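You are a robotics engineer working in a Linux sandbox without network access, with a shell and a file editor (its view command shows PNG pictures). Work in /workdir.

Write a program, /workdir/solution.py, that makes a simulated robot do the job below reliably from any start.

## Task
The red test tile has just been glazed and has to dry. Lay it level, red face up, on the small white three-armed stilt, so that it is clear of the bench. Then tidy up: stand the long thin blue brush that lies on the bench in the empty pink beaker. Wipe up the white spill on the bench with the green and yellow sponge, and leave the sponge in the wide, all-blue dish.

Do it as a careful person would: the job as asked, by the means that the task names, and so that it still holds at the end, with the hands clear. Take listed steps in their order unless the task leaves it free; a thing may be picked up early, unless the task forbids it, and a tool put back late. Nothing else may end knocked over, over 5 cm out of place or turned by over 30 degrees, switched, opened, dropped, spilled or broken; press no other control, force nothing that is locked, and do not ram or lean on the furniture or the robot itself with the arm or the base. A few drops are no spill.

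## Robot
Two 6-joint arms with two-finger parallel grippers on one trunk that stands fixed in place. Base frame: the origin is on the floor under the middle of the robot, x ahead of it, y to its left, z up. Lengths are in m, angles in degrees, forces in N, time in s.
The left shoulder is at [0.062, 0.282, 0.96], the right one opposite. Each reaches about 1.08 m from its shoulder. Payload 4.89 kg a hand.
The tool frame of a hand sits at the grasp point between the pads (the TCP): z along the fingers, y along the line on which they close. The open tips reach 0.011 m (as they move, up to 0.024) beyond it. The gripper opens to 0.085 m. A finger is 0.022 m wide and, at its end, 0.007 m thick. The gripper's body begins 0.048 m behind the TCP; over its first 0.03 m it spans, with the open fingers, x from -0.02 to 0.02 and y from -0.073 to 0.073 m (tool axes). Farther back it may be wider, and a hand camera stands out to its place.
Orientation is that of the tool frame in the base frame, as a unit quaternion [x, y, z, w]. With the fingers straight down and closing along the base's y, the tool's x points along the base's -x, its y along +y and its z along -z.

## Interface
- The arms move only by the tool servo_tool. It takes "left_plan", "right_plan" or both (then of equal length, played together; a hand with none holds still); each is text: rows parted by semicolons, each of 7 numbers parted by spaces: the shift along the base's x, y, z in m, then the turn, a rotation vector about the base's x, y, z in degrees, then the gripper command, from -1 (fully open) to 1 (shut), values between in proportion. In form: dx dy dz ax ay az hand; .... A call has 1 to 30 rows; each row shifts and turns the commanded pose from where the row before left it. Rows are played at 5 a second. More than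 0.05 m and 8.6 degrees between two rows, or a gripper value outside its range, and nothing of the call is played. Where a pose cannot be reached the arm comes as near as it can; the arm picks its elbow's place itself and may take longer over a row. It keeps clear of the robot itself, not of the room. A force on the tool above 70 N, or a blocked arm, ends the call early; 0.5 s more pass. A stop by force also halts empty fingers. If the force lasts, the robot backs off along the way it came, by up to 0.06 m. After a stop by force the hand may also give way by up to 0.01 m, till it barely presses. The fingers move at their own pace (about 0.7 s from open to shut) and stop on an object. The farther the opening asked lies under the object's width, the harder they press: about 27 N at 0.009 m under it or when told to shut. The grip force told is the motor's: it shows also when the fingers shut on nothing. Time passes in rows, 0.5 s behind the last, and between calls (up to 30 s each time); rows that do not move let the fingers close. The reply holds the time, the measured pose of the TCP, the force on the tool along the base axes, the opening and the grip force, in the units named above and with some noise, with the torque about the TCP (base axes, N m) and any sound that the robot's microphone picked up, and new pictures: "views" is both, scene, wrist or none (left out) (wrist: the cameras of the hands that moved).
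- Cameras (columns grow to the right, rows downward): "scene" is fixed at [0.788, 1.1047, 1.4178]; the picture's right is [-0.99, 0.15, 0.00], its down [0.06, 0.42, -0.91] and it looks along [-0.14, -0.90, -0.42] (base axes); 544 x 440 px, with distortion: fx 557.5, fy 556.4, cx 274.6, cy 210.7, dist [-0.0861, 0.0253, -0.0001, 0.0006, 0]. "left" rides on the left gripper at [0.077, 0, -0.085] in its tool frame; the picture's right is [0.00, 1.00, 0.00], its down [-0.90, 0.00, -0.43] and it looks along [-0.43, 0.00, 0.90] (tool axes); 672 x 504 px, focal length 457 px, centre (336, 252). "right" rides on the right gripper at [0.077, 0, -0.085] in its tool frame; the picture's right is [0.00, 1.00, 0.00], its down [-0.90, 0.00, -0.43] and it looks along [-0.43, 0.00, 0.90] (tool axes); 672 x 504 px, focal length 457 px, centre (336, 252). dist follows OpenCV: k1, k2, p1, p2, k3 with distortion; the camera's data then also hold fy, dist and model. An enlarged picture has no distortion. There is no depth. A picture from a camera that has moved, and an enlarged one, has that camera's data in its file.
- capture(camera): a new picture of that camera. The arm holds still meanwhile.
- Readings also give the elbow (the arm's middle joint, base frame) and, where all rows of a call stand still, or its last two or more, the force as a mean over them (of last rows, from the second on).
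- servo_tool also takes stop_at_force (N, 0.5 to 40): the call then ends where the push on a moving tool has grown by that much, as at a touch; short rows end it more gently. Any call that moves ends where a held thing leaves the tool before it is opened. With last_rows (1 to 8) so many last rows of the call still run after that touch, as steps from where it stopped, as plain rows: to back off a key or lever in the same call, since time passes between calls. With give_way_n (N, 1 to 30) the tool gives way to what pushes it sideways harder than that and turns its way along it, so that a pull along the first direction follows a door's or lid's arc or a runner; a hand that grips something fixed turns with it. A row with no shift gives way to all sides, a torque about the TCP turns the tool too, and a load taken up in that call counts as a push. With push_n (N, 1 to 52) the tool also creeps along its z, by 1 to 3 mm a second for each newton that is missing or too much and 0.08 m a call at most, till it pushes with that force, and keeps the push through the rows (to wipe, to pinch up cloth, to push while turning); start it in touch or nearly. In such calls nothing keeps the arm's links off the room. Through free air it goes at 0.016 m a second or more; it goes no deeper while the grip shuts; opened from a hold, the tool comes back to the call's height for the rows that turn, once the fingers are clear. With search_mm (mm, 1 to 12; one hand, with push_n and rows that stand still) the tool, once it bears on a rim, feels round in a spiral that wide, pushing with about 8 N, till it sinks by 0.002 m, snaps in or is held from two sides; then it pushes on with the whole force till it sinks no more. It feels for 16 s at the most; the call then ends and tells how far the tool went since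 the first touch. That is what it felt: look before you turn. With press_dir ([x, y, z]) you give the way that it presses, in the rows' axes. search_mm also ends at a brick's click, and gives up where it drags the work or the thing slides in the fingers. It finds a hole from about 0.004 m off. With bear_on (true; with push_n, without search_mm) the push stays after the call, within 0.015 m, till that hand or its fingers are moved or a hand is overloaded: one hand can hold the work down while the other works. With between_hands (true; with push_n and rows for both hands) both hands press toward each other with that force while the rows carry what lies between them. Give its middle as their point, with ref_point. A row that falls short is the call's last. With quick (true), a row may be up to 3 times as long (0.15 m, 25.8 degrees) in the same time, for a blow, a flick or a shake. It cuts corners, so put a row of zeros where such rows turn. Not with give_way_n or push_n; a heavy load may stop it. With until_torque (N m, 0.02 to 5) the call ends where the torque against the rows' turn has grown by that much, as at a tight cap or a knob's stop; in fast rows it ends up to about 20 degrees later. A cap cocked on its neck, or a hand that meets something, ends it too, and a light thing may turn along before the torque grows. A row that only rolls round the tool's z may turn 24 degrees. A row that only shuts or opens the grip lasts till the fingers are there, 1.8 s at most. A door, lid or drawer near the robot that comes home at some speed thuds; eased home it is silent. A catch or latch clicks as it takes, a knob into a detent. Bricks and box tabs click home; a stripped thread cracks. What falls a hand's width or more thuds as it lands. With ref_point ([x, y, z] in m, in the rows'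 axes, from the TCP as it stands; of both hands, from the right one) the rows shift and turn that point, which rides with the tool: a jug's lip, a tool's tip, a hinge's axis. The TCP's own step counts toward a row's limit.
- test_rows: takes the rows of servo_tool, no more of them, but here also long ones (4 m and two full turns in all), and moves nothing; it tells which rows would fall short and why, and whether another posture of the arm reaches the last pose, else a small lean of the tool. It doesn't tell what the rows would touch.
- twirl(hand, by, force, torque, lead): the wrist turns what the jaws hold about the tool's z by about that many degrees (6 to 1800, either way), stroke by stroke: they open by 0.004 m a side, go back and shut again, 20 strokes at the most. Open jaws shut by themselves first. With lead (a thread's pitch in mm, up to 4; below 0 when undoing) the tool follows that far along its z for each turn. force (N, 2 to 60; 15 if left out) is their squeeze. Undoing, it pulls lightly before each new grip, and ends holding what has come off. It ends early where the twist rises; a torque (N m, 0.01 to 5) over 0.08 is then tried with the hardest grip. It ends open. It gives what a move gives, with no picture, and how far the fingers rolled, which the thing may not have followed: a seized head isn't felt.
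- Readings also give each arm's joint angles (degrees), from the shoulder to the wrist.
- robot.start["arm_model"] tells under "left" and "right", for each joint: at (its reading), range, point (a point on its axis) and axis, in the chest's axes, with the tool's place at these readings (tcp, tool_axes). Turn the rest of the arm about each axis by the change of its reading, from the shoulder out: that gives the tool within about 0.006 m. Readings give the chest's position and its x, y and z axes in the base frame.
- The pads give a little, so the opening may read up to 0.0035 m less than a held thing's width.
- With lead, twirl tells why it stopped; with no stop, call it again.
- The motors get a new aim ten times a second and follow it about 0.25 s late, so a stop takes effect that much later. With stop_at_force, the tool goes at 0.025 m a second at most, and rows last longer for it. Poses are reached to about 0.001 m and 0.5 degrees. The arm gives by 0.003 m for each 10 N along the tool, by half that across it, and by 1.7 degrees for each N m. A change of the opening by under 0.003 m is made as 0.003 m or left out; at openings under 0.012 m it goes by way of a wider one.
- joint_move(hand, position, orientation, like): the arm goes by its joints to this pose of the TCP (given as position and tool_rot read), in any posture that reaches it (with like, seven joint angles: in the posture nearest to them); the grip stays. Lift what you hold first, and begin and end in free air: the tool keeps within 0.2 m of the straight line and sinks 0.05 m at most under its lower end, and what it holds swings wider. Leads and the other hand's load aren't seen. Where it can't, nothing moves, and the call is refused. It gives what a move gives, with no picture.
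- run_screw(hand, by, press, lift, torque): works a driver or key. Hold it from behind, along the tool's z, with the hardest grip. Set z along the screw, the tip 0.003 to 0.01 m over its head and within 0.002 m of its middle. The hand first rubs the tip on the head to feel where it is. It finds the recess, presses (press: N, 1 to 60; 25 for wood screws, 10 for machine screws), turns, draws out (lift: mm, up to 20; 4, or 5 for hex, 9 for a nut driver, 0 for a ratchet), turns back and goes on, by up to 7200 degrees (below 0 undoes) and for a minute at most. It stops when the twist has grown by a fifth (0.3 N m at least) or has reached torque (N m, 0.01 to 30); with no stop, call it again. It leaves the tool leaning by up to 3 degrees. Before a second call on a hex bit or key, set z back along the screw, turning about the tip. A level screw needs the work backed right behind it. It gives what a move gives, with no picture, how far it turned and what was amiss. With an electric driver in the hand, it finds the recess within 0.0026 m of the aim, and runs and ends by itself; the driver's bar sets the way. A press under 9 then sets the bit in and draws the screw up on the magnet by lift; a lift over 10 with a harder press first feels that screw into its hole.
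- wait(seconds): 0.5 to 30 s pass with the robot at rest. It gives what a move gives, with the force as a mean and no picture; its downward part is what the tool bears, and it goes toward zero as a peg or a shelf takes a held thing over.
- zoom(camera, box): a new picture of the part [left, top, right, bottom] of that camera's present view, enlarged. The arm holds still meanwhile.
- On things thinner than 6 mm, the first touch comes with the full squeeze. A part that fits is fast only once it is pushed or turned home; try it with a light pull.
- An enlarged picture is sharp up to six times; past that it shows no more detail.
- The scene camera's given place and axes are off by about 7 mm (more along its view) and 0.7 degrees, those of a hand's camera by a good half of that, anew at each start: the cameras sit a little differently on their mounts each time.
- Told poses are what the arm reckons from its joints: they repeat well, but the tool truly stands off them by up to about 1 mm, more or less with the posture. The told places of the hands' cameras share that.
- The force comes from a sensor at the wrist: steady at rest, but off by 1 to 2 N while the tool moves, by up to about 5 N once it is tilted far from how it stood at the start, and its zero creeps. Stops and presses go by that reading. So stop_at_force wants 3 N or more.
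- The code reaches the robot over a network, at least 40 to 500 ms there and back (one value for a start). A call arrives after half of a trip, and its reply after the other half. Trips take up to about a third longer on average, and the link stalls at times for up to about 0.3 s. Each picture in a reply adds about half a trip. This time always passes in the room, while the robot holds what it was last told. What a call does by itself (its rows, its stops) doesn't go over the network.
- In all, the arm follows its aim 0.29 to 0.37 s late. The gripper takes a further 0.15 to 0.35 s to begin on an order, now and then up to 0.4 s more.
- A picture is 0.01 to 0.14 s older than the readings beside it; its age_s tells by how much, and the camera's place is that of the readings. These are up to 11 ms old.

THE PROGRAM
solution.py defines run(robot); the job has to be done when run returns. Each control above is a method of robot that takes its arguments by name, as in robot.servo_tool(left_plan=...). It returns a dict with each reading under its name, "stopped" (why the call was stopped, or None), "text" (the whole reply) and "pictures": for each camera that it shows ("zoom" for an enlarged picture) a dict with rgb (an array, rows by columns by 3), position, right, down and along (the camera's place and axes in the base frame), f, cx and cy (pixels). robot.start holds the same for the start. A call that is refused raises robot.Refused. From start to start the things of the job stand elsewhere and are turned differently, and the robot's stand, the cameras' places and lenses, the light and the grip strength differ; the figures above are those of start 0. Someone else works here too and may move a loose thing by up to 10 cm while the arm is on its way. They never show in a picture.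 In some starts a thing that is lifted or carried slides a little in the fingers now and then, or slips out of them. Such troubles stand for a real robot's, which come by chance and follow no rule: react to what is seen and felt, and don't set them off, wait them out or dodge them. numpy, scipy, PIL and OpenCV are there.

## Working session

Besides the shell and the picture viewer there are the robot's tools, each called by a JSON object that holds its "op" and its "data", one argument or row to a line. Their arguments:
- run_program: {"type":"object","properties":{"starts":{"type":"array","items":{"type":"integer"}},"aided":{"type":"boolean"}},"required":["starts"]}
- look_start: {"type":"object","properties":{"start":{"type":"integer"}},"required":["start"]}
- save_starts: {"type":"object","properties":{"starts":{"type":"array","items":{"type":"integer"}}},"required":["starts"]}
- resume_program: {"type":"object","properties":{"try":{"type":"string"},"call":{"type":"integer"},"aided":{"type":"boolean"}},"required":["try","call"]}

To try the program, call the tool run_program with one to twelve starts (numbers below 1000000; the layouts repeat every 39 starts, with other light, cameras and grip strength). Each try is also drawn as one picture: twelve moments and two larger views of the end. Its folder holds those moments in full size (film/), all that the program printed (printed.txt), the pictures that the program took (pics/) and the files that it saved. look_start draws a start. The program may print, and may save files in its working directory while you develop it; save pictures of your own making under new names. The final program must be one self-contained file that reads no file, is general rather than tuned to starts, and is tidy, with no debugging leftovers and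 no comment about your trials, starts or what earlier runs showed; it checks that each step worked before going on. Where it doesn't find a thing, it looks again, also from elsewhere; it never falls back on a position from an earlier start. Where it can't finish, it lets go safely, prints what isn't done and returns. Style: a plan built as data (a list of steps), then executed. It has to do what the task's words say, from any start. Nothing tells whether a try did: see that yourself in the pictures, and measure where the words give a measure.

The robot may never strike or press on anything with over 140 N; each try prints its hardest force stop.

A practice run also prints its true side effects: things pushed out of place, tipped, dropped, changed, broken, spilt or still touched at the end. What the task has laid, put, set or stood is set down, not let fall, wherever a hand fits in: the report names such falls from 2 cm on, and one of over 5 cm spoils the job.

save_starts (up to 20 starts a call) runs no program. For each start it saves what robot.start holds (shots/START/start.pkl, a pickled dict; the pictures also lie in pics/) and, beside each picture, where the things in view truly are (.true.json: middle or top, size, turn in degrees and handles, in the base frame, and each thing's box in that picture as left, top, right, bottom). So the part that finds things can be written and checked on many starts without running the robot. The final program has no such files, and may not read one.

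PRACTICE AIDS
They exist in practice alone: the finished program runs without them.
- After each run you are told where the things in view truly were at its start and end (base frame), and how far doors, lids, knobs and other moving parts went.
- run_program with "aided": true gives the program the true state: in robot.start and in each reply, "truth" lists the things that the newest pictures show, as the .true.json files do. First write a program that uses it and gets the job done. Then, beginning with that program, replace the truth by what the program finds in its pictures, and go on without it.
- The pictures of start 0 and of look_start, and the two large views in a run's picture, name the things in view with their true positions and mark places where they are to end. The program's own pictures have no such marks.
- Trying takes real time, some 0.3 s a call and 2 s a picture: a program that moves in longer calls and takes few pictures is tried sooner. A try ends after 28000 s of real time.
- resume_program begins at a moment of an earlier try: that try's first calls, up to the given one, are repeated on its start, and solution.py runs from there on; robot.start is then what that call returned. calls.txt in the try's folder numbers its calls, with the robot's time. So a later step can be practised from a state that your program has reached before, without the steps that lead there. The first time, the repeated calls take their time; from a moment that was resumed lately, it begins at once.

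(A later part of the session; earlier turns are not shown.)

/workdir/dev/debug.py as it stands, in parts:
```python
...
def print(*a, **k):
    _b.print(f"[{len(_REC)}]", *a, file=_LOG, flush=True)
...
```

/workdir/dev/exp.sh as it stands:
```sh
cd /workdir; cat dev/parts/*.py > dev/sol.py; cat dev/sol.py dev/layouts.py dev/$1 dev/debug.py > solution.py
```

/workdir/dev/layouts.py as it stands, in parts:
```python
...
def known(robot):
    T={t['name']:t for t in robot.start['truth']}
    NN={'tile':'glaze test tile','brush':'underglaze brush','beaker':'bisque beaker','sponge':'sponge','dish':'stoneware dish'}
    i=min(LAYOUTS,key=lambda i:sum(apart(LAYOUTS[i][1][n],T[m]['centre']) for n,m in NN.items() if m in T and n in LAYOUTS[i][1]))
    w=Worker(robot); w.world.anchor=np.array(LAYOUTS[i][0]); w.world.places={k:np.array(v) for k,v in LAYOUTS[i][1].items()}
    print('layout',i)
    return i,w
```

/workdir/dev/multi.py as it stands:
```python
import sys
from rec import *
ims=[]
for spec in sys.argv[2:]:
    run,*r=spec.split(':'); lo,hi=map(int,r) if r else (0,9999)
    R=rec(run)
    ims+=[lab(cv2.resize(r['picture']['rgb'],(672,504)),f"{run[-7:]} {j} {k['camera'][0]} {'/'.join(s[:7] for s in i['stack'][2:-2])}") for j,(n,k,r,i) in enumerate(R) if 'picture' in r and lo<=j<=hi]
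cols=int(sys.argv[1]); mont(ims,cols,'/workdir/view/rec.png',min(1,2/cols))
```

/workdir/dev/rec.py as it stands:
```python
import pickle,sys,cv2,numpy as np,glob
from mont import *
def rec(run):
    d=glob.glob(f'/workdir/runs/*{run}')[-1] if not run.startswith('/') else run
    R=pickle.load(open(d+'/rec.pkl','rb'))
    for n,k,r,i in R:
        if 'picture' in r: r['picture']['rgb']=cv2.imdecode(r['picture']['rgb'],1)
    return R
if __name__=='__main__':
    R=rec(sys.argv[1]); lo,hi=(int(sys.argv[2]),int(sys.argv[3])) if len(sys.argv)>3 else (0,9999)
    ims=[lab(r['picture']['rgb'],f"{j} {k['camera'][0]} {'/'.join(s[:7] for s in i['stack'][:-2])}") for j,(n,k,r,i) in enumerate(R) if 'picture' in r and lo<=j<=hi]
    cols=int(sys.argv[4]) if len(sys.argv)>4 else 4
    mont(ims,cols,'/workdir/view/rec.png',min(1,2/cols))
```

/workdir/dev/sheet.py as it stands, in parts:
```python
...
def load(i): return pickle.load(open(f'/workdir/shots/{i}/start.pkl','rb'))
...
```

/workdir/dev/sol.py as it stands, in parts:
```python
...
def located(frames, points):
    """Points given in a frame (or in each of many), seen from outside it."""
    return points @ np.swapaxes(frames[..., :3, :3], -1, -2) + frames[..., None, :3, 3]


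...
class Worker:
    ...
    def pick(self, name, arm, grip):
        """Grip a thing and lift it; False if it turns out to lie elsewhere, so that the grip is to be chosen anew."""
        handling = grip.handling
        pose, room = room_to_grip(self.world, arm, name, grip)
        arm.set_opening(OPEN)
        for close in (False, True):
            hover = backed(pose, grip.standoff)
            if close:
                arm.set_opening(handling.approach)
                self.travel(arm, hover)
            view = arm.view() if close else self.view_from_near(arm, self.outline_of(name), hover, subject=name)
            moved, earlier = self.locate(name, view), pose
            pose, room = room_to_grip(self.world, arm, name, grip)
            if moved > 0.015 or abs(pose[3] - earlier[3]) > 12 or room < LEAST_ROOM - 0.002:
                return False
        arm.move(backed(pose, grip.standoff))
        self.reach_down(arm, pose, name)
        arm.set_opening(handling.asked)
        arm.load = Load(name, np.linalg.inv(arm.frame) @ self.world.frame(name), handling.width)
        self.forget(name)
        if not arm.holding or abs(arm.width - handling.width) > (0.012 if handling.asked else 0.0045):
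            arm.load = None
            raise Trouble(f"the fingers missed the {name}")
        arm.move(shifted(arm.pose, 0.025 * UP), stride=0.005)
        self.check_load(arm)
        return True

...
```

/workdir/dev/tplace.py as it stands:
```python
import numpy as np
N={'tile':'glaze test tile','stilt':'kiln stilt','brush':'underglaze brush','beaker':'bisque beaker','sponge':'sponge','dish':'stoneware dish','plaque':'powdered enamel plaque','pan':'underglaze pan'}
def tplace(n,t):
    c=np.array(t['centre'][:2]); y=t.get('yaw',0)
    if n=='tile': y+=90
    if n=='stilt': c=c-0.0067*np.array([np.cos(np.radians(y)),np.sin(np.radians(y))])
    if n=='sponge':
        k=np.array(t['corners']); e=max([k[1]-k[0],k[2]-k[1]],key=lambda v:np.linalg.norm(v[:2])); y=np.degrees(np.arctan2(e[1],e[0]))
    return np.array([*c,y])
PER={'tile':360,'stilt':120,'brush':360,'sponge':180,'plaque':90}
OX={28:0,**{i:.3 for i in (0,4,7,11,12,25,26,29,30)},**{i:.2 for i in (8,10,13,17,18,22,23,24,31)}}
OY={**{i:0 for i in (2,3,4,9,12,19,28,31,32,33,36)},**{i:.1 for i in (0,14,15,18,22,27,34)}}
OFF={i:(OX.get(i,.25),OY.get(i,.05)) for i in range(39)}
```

{"op": "run_program", "data": {
  "starts": [35,74,113,152,0,39],
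  "aided": true
}}

```text
start 35: the program ran to its end; ended at 55 s after 41 calls; force stops 0; side effects: clay sponge is still touched; clay sponge was laid on the spill, not wiped over it; picture: runs/014_start35/film.png
truly, at the start (base frame, m): glaze test tile middle [0.683, 0.038, 0.884], turned 51.0 degrees; kiln stilt middle [0.57, 0.184, 0.884], turned 91.0 degrees; underglaze brush middle [0.873, 0.029, 0.884], turned -25.0 degrees; bisque beaker middle [0.765, 0.478, 0.932], turned 25.0 degrees; sponge middle [0.901, 0.158, 0.896]; stoneware dish middle [0.787, -0.425, 0.895], turned 5.0 degrees; underglaze pan middle [0.66, -0.313, 0.89], turned -90.0 degrees; clay slug middle [0.63, -0.5, 0.902], turned -90.0 degrees
truly, at the end (base frame, m): glaze test tile middle [0.683, 0.038, 0.884], turned 51.0 degrees; kiln stilt middle [0.57, 0.184, 0.884], turned 91.0 degrees; underglaze brush middle [0.873, 0.029, 0.884], turned -25.0 degrees; bisque beaker middle [0.765, 0.478, 0.932], turned 25.0 degrees; sponge middle [0.822, 0.156, 0.95]; stoneware dish middle [0.787, -0.425, 0.895], turned 5.0 degrees; tile press ram middle [1.015, 0.15, 1.009], slid to -0.0 (shut 0.0, open 0.06); clay bench cloths drawer middle [0.756, 0.171, 0.76], slid to 0.0 (shut 0.0, open 0.317); powdered enamel plaque middle [0.63, 0.247, 0.882], turned -80.0 degrees; clay bench tools drawer middle [0.756, 0.171, 0.65], slid to 0.0 (shut 0.0, open 0.317); tile press lever middle [0.993, 0.108, 1.233], turned to -0.0 degrees (shut 0.0, open 70.0); banding wheel top middle [1.02, 0.42, 0.96], turned to -0.0 degrees (shut 0.0, open 360.0); banding wheel middle [1.02, 0.42, 0.915], turned -90.0 degrees; clay extruder ram middle [1.01, -0.13, 1.156], slid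 to -0.0 (shut 0.0, open 0.075); clay slug middle [0.63, -0.5, 0.902], turned -90.0 degrees
truly, parts that move: tile press ram slides from 0 (shut) to 60 (open) mm: -0 at the start, -0 to -0 on the way, -0 at the end; clay bench cloths drawer slides from 0 (shut) to 317 (open) mm: 0 at the start, 0 to 0 on the way, 0 at the end; banding wheel top turns from 0 (shut) to 360 (open) degrees: -0 at the start, -0 to -0 on the way, -0 at the end; tile press lever turns from 0 (shut) to 70 (open) degrees: -0 at the start, -0 to -0 on the way, -0 at the end; clay bench tools drawer slides from 0 (shut) to 317 (open) mm: 0 at the start, 0 to 0 on the way, 0 at the end; clay extruder ram slides from 0 (shut) to 75 (open) mm: -0 at the start, -0 to -0 on the way, -0 at the end

start 74: the program ran to its end; ended at 63 s after 41 calls; force stops 0; side effects: clay sponge is still touched; clay sponge was laid on the spill, not wiped over it; picture: runs/014_start74/film.png
truly, at the start (base frame, m): glaze test tile middle [0.683, 0.038, 0.884], turned 51.0 degrees; kiln stilt middle [0.57, 0.184, 0.884], turned 91.0 degrees; underglaze brush middle [0.873, 0.029, 0.884], turned -25.0 degrees; bisque beaker middle [0.765, 0.478, 0.932], turned 25.0 degrees; sponge middle [0.901, 0.158, 0.896]; stoneware dish middle [0.787, -0.425, 0.895], turned 5.0 degrees; powdered enamel plaque middle [0.63, 0.247, 0.882], turned -80.0 degrees
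truly, at the end (base frame, m): glaze test tile middle [0.683, 0.038, 0.884], turned 51.0 degrees; kiln stilt middle [0.57, 0.184, 0.884], turned 91.0 degrees; underglaze brush middle [0.873, 0.029, 0.884], turned -25.0 degrees; bisque beaker middle [0.765, 0.478, 0.932], turned 25.0 degrees; sponge middle [0.822, 0.158, 0.946]; stoneware dish middle [0.787, -0.425, 0.895], turned 5.0 degrees; tile press ram middle [1.015, 0.15, 1.009], slid to -0.0 (shut 0.0, open 0.06); clay bench cloths drawer middle [0.756, 0.171, 0.76], slid to 0.0 (shut 0.0, open 0.317); powdered enamel plaque middle [0.63, 0.247, 0.882], turned -80.0 degrees; clay bench tools drawer middle [0.756, 0.171, 0.65], slid to 0.0 (shut 0.0, open 0.317); banding wheel top middle [1.02, 0.42, 0.96], turned to -0.0 degrees (shut 0.0, open 360.0); tile press lever middle [0.993, 0.108, 1.233], turned to -0.0 degrees (shut 0.0, open 70.0); banding wheel middle [1.02, 0.42, 0.915], turned -90.0 degrees; clay slug middle [0.63, -0.5, 0.902], turned -90.0 degrees
truly, parts that move: tile press ram slides from 0 (shut) to 60 (open) mm: -0 at the start, -0 to -0 on the way, -0 at the end; clay bench cloths drawer slides from 0 (shut) to 317 (open) mm: 0 at the start, 0 to 0 on the way, 0 at the end; banding wheel top turns from 0 (shut) to 360 (open) degrees: -0 at the start, -0 to -0 on the way, -0 at the end; tile press lever turns from 0 (shut) to 70 (open) degrees: -0 at the start, -0 to -0 on the way, -0 at the end; clay bench tools drawer slides from 0 (shut) to 317 (open) mm: 0 at the start, 0 to 0 on the way, 0 at the end; clay extruder ram slides from 0 (shut) to 75 (open) mm: -0 at the start, -0 to -0 on the way, -0 at the end

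start 113: the program ran to its end; ended at 58 s after 41 calls; force stops 0; side effects: clay sponge is still touched; clay sponge was laid on the spill, not wiped over it; picture: runs/014_start113/film.png
truly, at the start (base frame, m): glaze test tile middle [0.683, 0.038, 0.884], turned 51.0 degrees; kiln stilt middle [0.57, 0.184, 0.884], turned 91.0 degrees; underglaze brush middle [0.873, 0.029, 0.884], turned -25.0 degrees; bisque beaker middle [0.765, 0.478, 0.932], turned 25.0 degrees; sponge middle [0.9, 0.158, 0.896]; stoneware dish middle [0.787, -0.425, 0.895], turned 5.0 degrees; powdered enamel plaque middle [0.63, 0.247, 0.882], turned -80.0 degrees
truly, at the end (base frame, m): glaze test tile middle [0.683, 0.038, 0.884], turned 51.0 degrees; kiln stilt middle [0.57, 0.184, 0.884], turned 91.0 degrees; underglaze brush middle [0.873, 0.029, 0.884], turned -25.0 degrees; bisque beaker middle [0.765, 0.478, 0.932], turned 25.0 degrees; sponge middle [0.822, 0.158, 0.946]; stoneware dish middle [0.787, -0.425, 0.895], turned 5.0 degrees; tile press ram middle [1.015, 0.15, 1.009], slid to -0.0 (shut 0.0, open 0.06); clay bench cloths drawer middle [0.756, 0.171, 0.76], slid to 0.0 (shut 0.0, open 0.317); powdered enamel plaque middle [0.63, 0.247, 0.882], turned -80.0 degrees; clay bench tools drawer middle [0.756, 0.171, 0.65], slid to 0.0 (shut 0.0, open 0.317); banding wheel top middle [1.02, 0.42, 0.96], turned to -0.0 degrees (shut 0.0, open 360.0); tile press lever middle [0.993, 0.108, 1.233], turned to -0.0 degrees (shut 0.0, open 70.0); banding wheel middle [1.02, 0.42, 0.915], turned -90.0 degrees; clay extruder ram middle [1.01, -0.13, 1.156], slid to -0.0 (shut 0.0, open 0.075); clay slug middle [0.63, -0.5, 0.902], turned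 -90.0 degrees
truly, parts that move: tile press ram slides from 0 (shut) to 60 (open) mm: -0 at the start, -0 to -0 on the way, -0 at the end; clay bench cloths drawer slides from 0 (shut) to 317 (open) mm: 0 at the start, 0 to 0 on the way, 0 at the end; banding wheel top turns from 0 (shut) to 360 (open) degrees: -0 at the start, -0 to -0 on the way, -0 at the end; tile press lever turns from 0 (shut) to 70 (open) degrees: -0 at the start, -0 to -0 on the way, -0 at the end; clay bench tools drawer slides from 0 (shut) to 317 (open) mm: 0 at the start, 0 to 0 on the way, 0 at the end; clay extruder ram slides from 0 (shut) to 75 (open) mm: -0 at the start, -0 to -0 on the way, -0 at the end

start 152: the program ran to its end; ended at 65 s after 41 calls; force stops 0; side effects: clay sponge is still touched; clay sponge was laid on the spill, not wiped over it; picture: runs/014_start152/film.png
truly, at the start (base frame, m): glaze test tile middle [0.683, 0.038, 0.884], turned 51.0 degrees; kiln stilt middle [0.57, 0.184, 0.884], turned 91.0 degrees; underglaze brush middle [0.873, 0.029, 0.884], turned -25.0 degrees; bisque beaker middle [0.765, 0.478, 0.932], turned 25.0 degrees; sponge middle [0.9, 0.158, 0.896]; stoneware dish middle [0.787, -0.425, 0.895], turned 5.0 degrees; powdered enamel plaque middle [0.63, 0.247, 0.882], turned -80.0 degrees
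truly, at the end (base frame, m): glaze test tile middle [0.683, 0.038, 0.884], turned 51.0 degrees; kiln stilt middle [0.57, 0.184, 0.884], turned 91.0 degrees; underglaze brush middle [0.873, 0.029, 0.884], turned -25.0 degrees; bisque beaker middle [0.765, 0.478, 0.932], turned 25.0 degrees; sponge middle [0.845, 0.106, 0.949]; stoneware dish middle [0.787, -0.425, 0.895], turned 5.0 degrees; tile press ram middle [1.015, 0.15, 1.009], slid to -0.0 (shut 0.0, open 0.06); clay bench cloths drawer middle [0.756, 0.171, 0.76], slid to 0.0 (shut 0.0, open 0.317); powdered enamel plaque middle [0.63, 0.247, 0.882], turned -80.0 degrees; tile press lever middle [0.993, 0.108, 1.233], turned to -0.0 degrees (shut 0.0, open 70.0); clay bench tools drawer middle [0.756, 0.171, 0.65], slid to 0.0 (shut 0.0, open 0.317); clay extruder ram middle [1.01, -0.13, 1.156], slid to -0.0 (shut 0.0, open 0.075); banding wheel top middle [1.02, 0.42, 0.96], turned to -0.0 degrees (shut 0.0, open 360.0); banding wheel middle [1.02, 0.42, 0.915], turned -90.0 degrees; clay slug middle [0.63, -0.5, 0.902], turned -90.0 degrees; clay bench stamps drawer middle [0.756, -0.271, 0.76], slid to 0.0 (shut 0.0, open 0.317)
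truly, parts that move: tile press ram slides from 0 (shut) to 60 (open) mm: -0 at the start, -0 to -0 on the way, -0 at the end; clay bench cloths drawer slides from 0 (shut) to 317 (open) mm: 0 at the start, 0 to 0 on the way, 0 at the end; banding wheel top turns from 0 (shut) to 360 (open) degrees: -0 at the start, -0 to -0 on the way, -0 at the end; tile press lever turns from 0 (shut) to 70 (open) degrees: -0 at the start, -0 to -0 on the way, -0 at the end; clay bench tools drawer slides from 0 (shut) to 317 (open) mm: 0 at the start, 0 to 0 on the way, 0 at the end; clay extruder ram slides from 0 (shut) to 75 (open) mm: -0 at the start, -0 to -0 on the way, -0 at the end; clay bench stamps drawer slides from 0 (shut) to 317 (open) mm: 0 at the start, 0 to 0 on the way, 0 at the end

start 0: the program ran to its end; ended at 65 s after 41 calls; force stops 0; side effects: clay sponge is still touched; clay sponge was laid on the spill, not wiped over it; picture: runs/014_start0/film.png
truly, at the start (base frame, m): glaze test tile middle [0.669, 0.079, 0.884], turned -122.0 degrees; kiln stilt middle [0.834, 0.019, 0.884], turned 128.0 degrees; underglaze brush middle [0.853, 0.349, 0.884], turned -7.0 degrees; bisque beaker middle [0.732, 0.555, 0.932], turned -137.0 degrees; sponge middle [0.947, 0.136, 0.897]; stoneware dish middle [0.89, -0.378, 0.895], turned -172.0 degrees; powdered enamel plaque middle [0.714, 0.28, 0.882], turned -80.0 degrees
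truly, at the end (base frame, m): glaze test tile middle [0.669, 0.079, 0.884], turned -122.0 degrees; kiln stilt middle [0.834, 0.019, 0.884], turned 128.0 degrees; underglaze brush middle [0.853, 0.349, 0.884], turned -7.0 degrees; bisque beaker middle [0.732, 0.555, 0.932], turned -137.0 degrees; sponge middle [0.866, 0.136, 0.944]; stoneware dish middle [0.89, -0.378, 0.895], turned -172.0 degrees; tile press ram middle [1.065, 0.2, 1.009], slid to -0.0 (shut 0.0, open 0.06); powdered enamel plaque middle [0.714, 0.28, 0.882], turned -80.0 degrees; clay bench cloths drawer middle [0.806, 0.221, 0.76], slid to 0.0 (shut 0.0, open 0.317); clay bench tools drawer middle [0.806, 0.221, 0.65], slid to 0.0 (shut 0.0, open 0.317); tile press lever middle [1.043, 0.158, 1.233], turned to -0.0 degrees (shut 0.0, open 70.0); clay extruder ram middle [1.06, -0.08, 1.156], slid to -0.0 (shut 0.0, open 0.075); banding wheel top middle [1.07, 0.47, 0.96], turned to -0.0 degrees (shut 0.0, open 360.0); banding wheel middle [1.07, 0.47, 0.915], turned -90.0 degrees; clay bench stamps drawer middle [0.806, -0.221, 0.76], slid to 0.0 (shut 0.0, open 0.317); underglaze pan middle [0.744, -0.28, 0.89], turned -90.0 degrees
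truly, parts that move: tile press ram slides from 0 (shut) to 60 (open) mm: -0 at the start, -0 to -0 on the way, -0 at the end; clay bench cloths drawer slides from 0 (shut) to 317 (open) mm: 0 at the start, 0 to 0 on the way, 0 at the end; tile press lever turns from 0 (shut) to 70 (open) degrees: -0 at the start, -0 to -0 on the way, -0 at the end; clay extruder ram slides from 0 (shut) to 75 (open) mm: -0 at the start, -0 to -0 on the way, -0 at the end; clay bench tools drawer slides from 0 (shut) to 317 (open) mm: 0 at the start, 0 to 0 on the way, 0 at the end; banding wheel top turns from 0 (shut) to 360 (open) degrees: -0 at the start, -0 to -0 on the way, -0 at the end; clay bench stamps drawer slides from 0 (shut) to 317 (open) mm: 0 at the start, 0 to 0 on the way, 0 at the end

start 39: the program ran to its end; ended at 53 s after 41 calls; force stops 0; side effects: clay sponge is still touched; clay sponge was laid on the spill, not wiped over it; picture: runs/014_start39/film.png
truly, at the start (base frame, m): glaze test tile middle [0.669, 0.079, 0.884], turned -122.0 degrees; kiln stilt middle [0.834, 0.019, 0.884], turned 128.0 degrees; underglaze brush middle [0.853, 0.349, 0.884], turned -7.0 degrees; bisque beaker middle [0.732, 0.555, 0.932], turned -137.0 degrees; sponge middle [0.947, 0.136, 0.897]; stoneware dish middle [0.89, -0.378, 0.895], turned -172.0 degrees
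truly, at the end (base frame, m): glaze test tile middle [0.669, 0.079, 0.884], turned -122.0 degrees; kiln stilt middle [0.834, 0.019, 0.884], turned 128.0 degrees; underglaze brush middle [0.853, 0.349, 0.884], turned -7.0 degrees; bisque beaker middle [0.732, 0.555, 0.932], turned -137.0 degrees; sponge middle [0.866, 0.136, 0.944]; stoneware dish middle [0.89, -0.378, 0.895], turned -172.0 degrees; tile press ram middle [1.065, 0.2, 1.009], slid to -0.0 (shut 0.0, open 0.06); powdered enamel plaque middle [0.714, 0.28, 0.882], turned -80.0 degrees; clay bench cloths drawer middle [0.806, 0.221, 0.76], slid to 0.0 (shut 0.0, open 0.317); clay bench tools drawer middle [0.806, 0.221, 0.65], slid to 0.0 (shut 0.0, open 0.317); tile press lever middle [1.043, 0.158, 1.233], turned to -0.0 degrees (shut 0.0, open 70.0); clay extruder ram middle [1.06, -0.08, 1.156], slid to -0.0 (shut 0.0, open 0.075); banding wheel top middle [1.07, 0.47, 0.96], turned to -0.0 degrees (shut 0.0, open 360.0); banding wheel middle [1.07, 0.47, 0.915], turned -90.0 degrees; clay bench stamps drawer middle [0.806, -0.221, 0.76], slid to 0.0 (shut 0.0, open 0.317); underglaze pan middle [0.744, -0.28, 0.89], turned -90.0 degrees
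truly, parts that move: tile press ram slides from 0 (shut) to 60 (open) mm: -0 at the start, -0 to -0 on the way, -0 at the end; clay bench cloths drawer slides from 0 (shut) to 317 (open) mm: 0 at the start, 0 to 0 on the way, 0 at the end; tile press lever turns from 0 (shut) to 70 (open) degrees: -0 at the start, -0 to -0 on the way, -0 at the end; clay extruder ram slides from 0 (shut) to 75 (open) mm: -0 at the start, -0 to -0 on the way, -0 at the end; clay bench tools drawer slides from 0 (shut) to 317 (open) mm: 0 at the start, 0 to 0 on the way, 0 at the end; banding wheel top turns from 0 (shut) to 360 (open) degrees: -0 at the start, -0 to -0 on the way, -0 at the end; clay bench stamps drawer slides from 0 (shut) to 317 (open) mm: 0 at the start, 0 to 0 on the way, 0 at the end
```

```bash
cd /workdir/dev; for s in 35 74 113 152 0 39; do echo == $s; cut -c1-110 ../runs/014_start$s/log.txt | tail -n +7 | sed 's/, [-0-9.]*, [-0-9.]*, [-0-9.]*\]/]/'; done; python3 multi.py 8 014_start35 014_start74 014_start113 014_start152 014_start0 014_start39
```

```text
== 35
[12] [0.911, 0.156, 0.906] 0.0331 12.1 [-0.7  0.6  1.3] None
[14] [0.911, 0.156, 0.906] 0.0259 19.0 [0.2 1.5 2. ] None
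[17] [0.904, 0.156, 0.906] 0.0259 18.9 [7.6 0.3 1.8] None
[20] [0.895, 0.157, 0.906] 0.0259 18.8 [16.   0.9  0.5] None
[21] [0.887, 0.157, 0.905] 0.0259 19.3 [26.8  1.1 -0.7] None
[24] [0.878, 0.157, 0.906] 0.0259 18.6 [38.6  1.  -2.3] None
[25] [0.866, 0.156, 0.906] 0.0256 18.6 [39.8 -0.5 -2.6] None
[28] [0.846, 0.154, 0.906] 0.0256 18.0 [ 1.3 -1.4  1.5] None
[29] [0.847, 0.156, 0.906] 0.0256 18.2 [-1.7 -1.4  2. ] None
[32] [0.84, 0.156, 0.905] 0.0256 17.3 [1.7 0.5 2.1] None
[33] [0.828, 0.156, 0.906] 0.0256 17.5 [ 0.5 -0.1  1.3] None
[41] calls 41 pics 8 real 396 cpu 1 clock [55.0]
== 74
[12] [0.911, 0.156, 0.906] 0.0332 11.0 [-0.2  1.  -0.7] None
[14] [0.911, 0.156, 0.906] 0.0192 34.7 [-1.   2.2  0.8] None
[17] [0.904, 0.156, 0.906] 0.0192 34.9 [ 7.   1.9 -0.4] None
[20] [0.896, 0.156, 0.905] 0.0192 35.6 [16.5  1.8 -0.1] None
[21] [0.888, 0.157, 0.906] 0.0196 35.5 [26.7  1.4 -2.4] None
[24] [0.879, 0.157, 0.906] 0.0196 35.5 [38.9  0.6 -3.7] None
[25] [0.855, 0.154, 0.905] 0.026 17.4 [-0.2  0.1  1.1] None
[28] [0.857, 0.156, 0.906] 0.0188 33.7 [-0.3 -0.7  0.9] None
[29] [0.848, 0.156, 0.906] 0.0188 34.3 [ 1.2 -0.1  1.4] None
[32] [0.839, 0.156, 0.906] 0.0188 33.5 [0.6 0.3 1.4] None
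[33] [0.831, 0.156, 0.906] 0.0188 33.7 [0.5 0.3 0.9] None
[41] calls 41 pics 8 real 492 cpu 1 clock [62.7]
== 113
[12] [0.901, 0.158, 0.905] 0.0336 11.8 [-0.5  0.8 -1.2] None
[14] [0.901, 0.158, 0.905] 0.0221 26.2 [-0.1  1.3  0.2] None
[17] [0.893, 0.158, 0.906] 0.0221 26.7 [ 8.   0.8 -1.5] None
[20] [0.886, 0.158, 0.905] 0.0221 27.2 [15.3  0.6 -2. ] None
[21] [0.878, 0.159, 0.905] 0.0223 28.4 [23.8 -0.1 -2.9] None
[24] [0.869, 0.159, 0.906] 0.0223 27.7 [37.2  0.4 -4.2] None
[25] [0.859, 0.158, 0.906] 0.0223 27.5 [46.4 -0.5 -4.4] None
[28] [0.834, 0.156, 0.905] 0.0216 25.4 [-1.1 -0.5  2.1] None
[29] [0.838, 0.158, 0.905] 0.0216 25.4 [ 0.1 -0.4  0.9] None
[32] [0.829, 0.158, 0.905] 0.0216 25.2 [ 0.8 -0.2 -0.4] None
[33] [0.82, 0.158, 0.905] 0.0216 24.7 [0.8 0.3 0.3] None
[41] calls 41 pics 8 real 395 cpu 1 clock [57.3]
== 152
[12] [0.913, 0.156, 0.906] 0.034 12.5 [-1.6  1.   3. ] None
[14] [0.913, 0.156, 0.906] 0.0275 17.7 [1.1 1.4 5.3] None
[17] [0.908, 0.152, 0.906] 0.0281 17.5 [6.4 6.1 5.8] None
[20] [0.901, 0.147, 0.906] 0.0281 18.8 [11.8 11.   3.3] None
[21] [0.894, 0.142, 0.906] 0.0284 20.1 [20.3 15.3  2.7] None
[24] [0.888, 0.135, 0.906] 0.0287 19.7 [26.7 18.9  0.9] None
[25] [0.879, 0.129, 0.905] 0.0287 19.3 [29.5 21.   1. ] None
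[28] [0.87, 0.118, 0.906] 0.0272 15.8 [24.4 15.1  0. ] None
[29] [0.856, 0.108, 0.906] 0.0245 19.2 [ 1.2 -0.2  1.6] None
[32] [0.858, 0.109, 0.906] 0.0245 18.8 [-1.2 -1.3  2.7] None
[33] [0.852, 0.106, 0.906] 0.0245 18.7 [2.3 0.2 2. ] None
[41] calls 41 pics 8 real 512 cpu 1 clock [64.5]
== 0
[10] [0.946, 0.137, 0.906] 0.0433 7.9 [-1.4  1.   1.5] None
[12] [0.946, 0.137, 0.907] 0.0339 11.3 [ 0.  -0.1  2.3] None
[14] [0.946, 0.137, 0.907] 0.0265 17.8 [-0.5 -0.5  4.6] None
[17] [0.939, 0.138, 0.907] 0.0265 17.3 [ 6.  -0.7  3.5] None
[20] [0.93, 0.138, 0.907] 0.0273 18.0 [11.2 -0.2  2.5] None
[21] [0.921, 0.137, 0.907] 0.0277 18.5 [18.4  0.4  2. ] None
[24] [0.913, 0.137, 0.906] 0.0281 19.8 [27.5 -0.6  3.6] None
[25] [0.894, 0.136, 0.907] 0.0269 15.7 [ 1.3 -1.1  3.5] None
[28] [0.892, 0.136, 0.907] 0.0269 16.0 [ 1.7 -1.5  4. ] None
[29] [0.884, 0.138, 0.907] 0.0269 16.8 [ 3.2 -0.5  4.5] None
[32] [0.874, 0.137, 0.907] 0.0269 17.3 [3.3 0.4 3.7] None
[33] [0.865, 0.136, 0.907] 0.0269 16.7 [2.  0.8 4.4] None
[41] calls 41 pics 8 real 472 cpu 1 clock [64.1]
== 39
[10] [0.946, 0.137, 0.906] 0.042 8.4 [-0.4  1.1  1.4] None
[12] [0.946, 0.137, 0.907] 0.0328 11.4 [0.1 1.  2.3] None
[14] [0.946, 0.137, 0.908] 0.0201 31.0 [0.3 0.7 5.1] None
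[17] [0.938, 0.138, 0.908] 0.0201 31.0 [8.2 0.9 4.7] None
[20] [0.93, 0.137, 0.908] 0.0204 31.1 [13.3  1.2  3.8] None
[21] [0.921, 0.138, 0.908] 0.0207 31.7 [20.4  0.8  3.2] None
[24] [0.913, 0.137, 0.908] 0.0213 31.7 [27.6  0.7  2.8] None
[25] [0.893, 0.135, 0.908] 0.0201 30.4 [3.5 0.7 5. ] None
[28] [0.892, 0.136, 0.907] 0.0201 29.7 [ 2.9 -1.4  5.1] None
[29] [0.883, 0.138, 0.908] 0.0201 29.5 [ 3.4 -0.1  3.5] None
[32] [0.874, 0.137, 0.908] 0.0201 29.7 [3.8 0.7 4.5] None
[33] [0.866, 0.137, 0.908] 0.0201 29.3 [4.1 0.8 5.5] None
[41] calls 41 pics 8 real 373 cpu 1 clock [52.8]
```

View /workdir/view/rec.png

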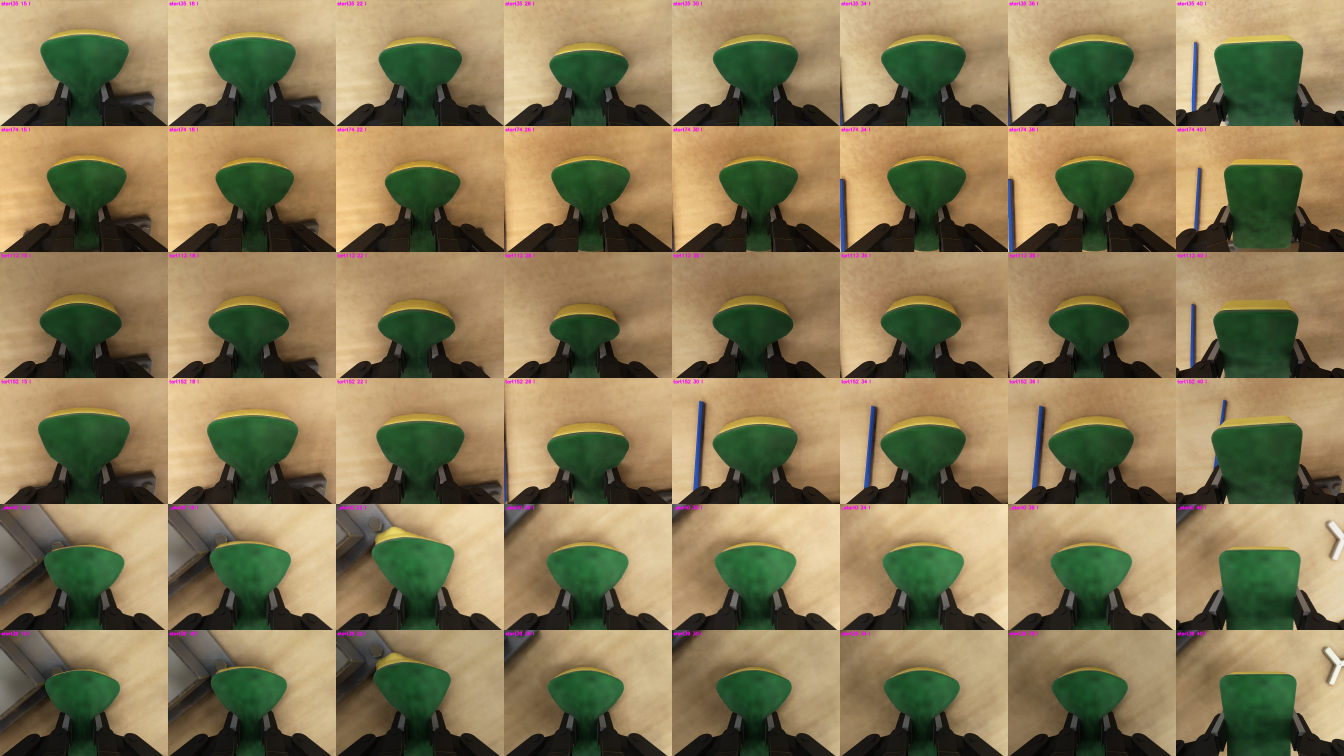

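```bash
cd /workdir/dev
cat > events.py <<'EOF'
from sol import *
from rec import rec
from tplace import *
import sys,glob,pickle
for d in sorted(sum([glob.glob(f'/workdir/runs/{b}*') for b in sys.argv[1:]],[])):
    R=pickle.load(open(d+'/rec.pkl','rb')); out=[]; last={}; handled=set()
    for j,(n,k,r,i) in enumerate(R):
        for l in i.get('loads',[]):
            if l: handled.add(l[0])
        if 'drag' in i['stack'] or 'draw_out' in i['stack']: handled.add('sponge')
        if n!='capture': continue
        T={t['name']:t for t in r.get('truth',[])}
        if i.get('load') and N[i['load'][0]] in T and 'check_load' in i['stack']:
            nm=i['load'][0]; c=np.array(T[N[nm]]['centre']); loc=located(np.linalg.inv(i['frame']@i['load'][1]),c[None])[0]-(0,0,{'tile':.0045,'brush':.0035,'sponge':.016}[nm])
            out.append(f"{j}:{nm[:2]}{(loc*1000).round().astype(int).tolist()}".replace(' ',''))
        for nm,m in N.items():
            if m in T:
                c=np.array(T[m]['centre'])
                if nm in last and nm not in handled and np.linalg.norm(c-last[nm])>.004: out.append(f'{j}:MOVED {nm} {(c-last[nm]).round(3)}')
                last[nm]=c
    print(d[-11:],' '.join(out))
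EOF
python3 events.py 010 011 | cut -c1-260
```

```text
010_start24 58:ti[-1,0,0] 58:MOVED tile [0.    0.    0.025] 61:MOVED tile [-0.171 -0.082  0.073] 64:ti[-1,1,0] 64:MOVED tile [-0.037  0.035 -0.074] 73:MOVED tile [ 0.001  0.    -0.016] 85:br[0,0,0] 85:MOVED brush [-0.002  0.     0.025] 89:MOVED brush [0.333 0.
/010_start4 62:ti[-2,-1,0] 62:MOVED tile [-0.001  0.001  0.026] 65:MOVED tile [-0.053  0.111  0.069] 68:ti[-1,-1,0] 68:MOVED tile [-0.022 -0.012 -0.071] 78:MOVED tile [ 0.     0.    -0.016] 90:br[2,1,1] 90:MOVED brush [0.    0.    0.023] 94:MOVED brush [0.043 
/010_start9 61:ti[-1,0,0] 61:MOVED tile [ 0.    -0.001  0.025] 64:MOVED tile [0.103 0.11  0.063] 67:ti[-2,0,0] 67:MOVED tile [-0.053  0.016 -0.064] 77:MOVED tile [ 0.     0.    -0.016] 89:br[0,0,0] 89:MOVED brush [0.    0.    0.025] 93:MOVED brush [0.01  0.316
/011_start0 59:ti[1,1,-1] 65:ti[1,1,-1] 93:br[1,1,1] 99:br[1,0,1] 136:sp[-2,-1,-9] 167:sp[-6,-2,-4] 171:sp[-9,-1,-4] 193:sp[-9,0,-4]
011_start12 59:ti[0,1,-1] 65:ti[-1,1,0] 98:br[1,-1,1] 102:br[1,-2,1] 124:br[2,-1,0] 131:br[2,0,0] 169:sp[-4,1,-4] 173:sp[-4,0,-5] 195:sp[-3,0,-5]
011_start13 59:ti[-3,0,0] 65:ti[-4,0,0] 92:br[0,0,1] 99:br[-1,0,0] 126:sp[-9,0,-4] 130:sp[-9,0,-4] 149:sp[-8,1,-4]
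011_start19 60:ti[4,0,0] 67:ti[5,-1,0] 95:br[2,0,0] 102:br[3,0,0] 158:sp[-1,0,-5] 162:sp[-1,-1,-5] 184:sp[-1,-1,-5]
011_start21 59:ti[0,1,0] 65:ti[0,2,0] 94:br[0,0,1] 102:br[0,1,-1] 155:sp[2,0,-5] 159:sp[3,0,-5] 181:sp[2,0,-5]
011_start24 57:ti[-1,0,0] 63:ti[-1,0,0] 90:br[2,0,0] 97:br[1,0,0] 125:sp[0,0,-5] 129:sp[0,0,-5] 148:sp[0,1,-4]
011_start27 58:ti[-2,-1,0] 64:ti[-2,-1,0] 91:br[2,0,0] 98:br[1,-1,1]
011_start28 57:ti[0,-1,0] 63:ti[0,0,0] 90:br[1,1,1] 114:br[1,-1,0] 120:br[1,-1,-2]
011_start35 59:ti[0,-1,0] 65:ti[0,-1,0] 97:br[-2,-1,0] 101:br[-2,-1,0] 122:br[-2,-1,0] 129:br[-1,0,-1] 172:sp[6,0,-11] 196:sp[-7,0,-11] 203:sp[-51,-81,-24] 207:sp[354,-121,-21] 246:sp[-7,-1,-12] 253:sp[-51,-82,-25] 257:sp[352,-124,-19] 299:sp[-6,-1,-10] 306:sp
011_start36 62:ti[-2,0,0] 68:ti[-1,0,0] 95:br[3,0,0] 101:br[3,0,0] 130:sp[2,0,-5] 134:sp[3,0,-5] 156:sp[2,0,-5]
011_start38 58:ti[0,0,0] 64:ti[-1,1,0] 91:br[3,0,1] 98:br[3,0,-3]
/011_start7 58:ti[4,-1,1] 64:ti[3,-1,0] 91:br[2,0,1] 98:br[2,-1,1] 127:sp[8,1,-3] 131:sp[8,0,-3] 153:sp[8,0,-5]
```

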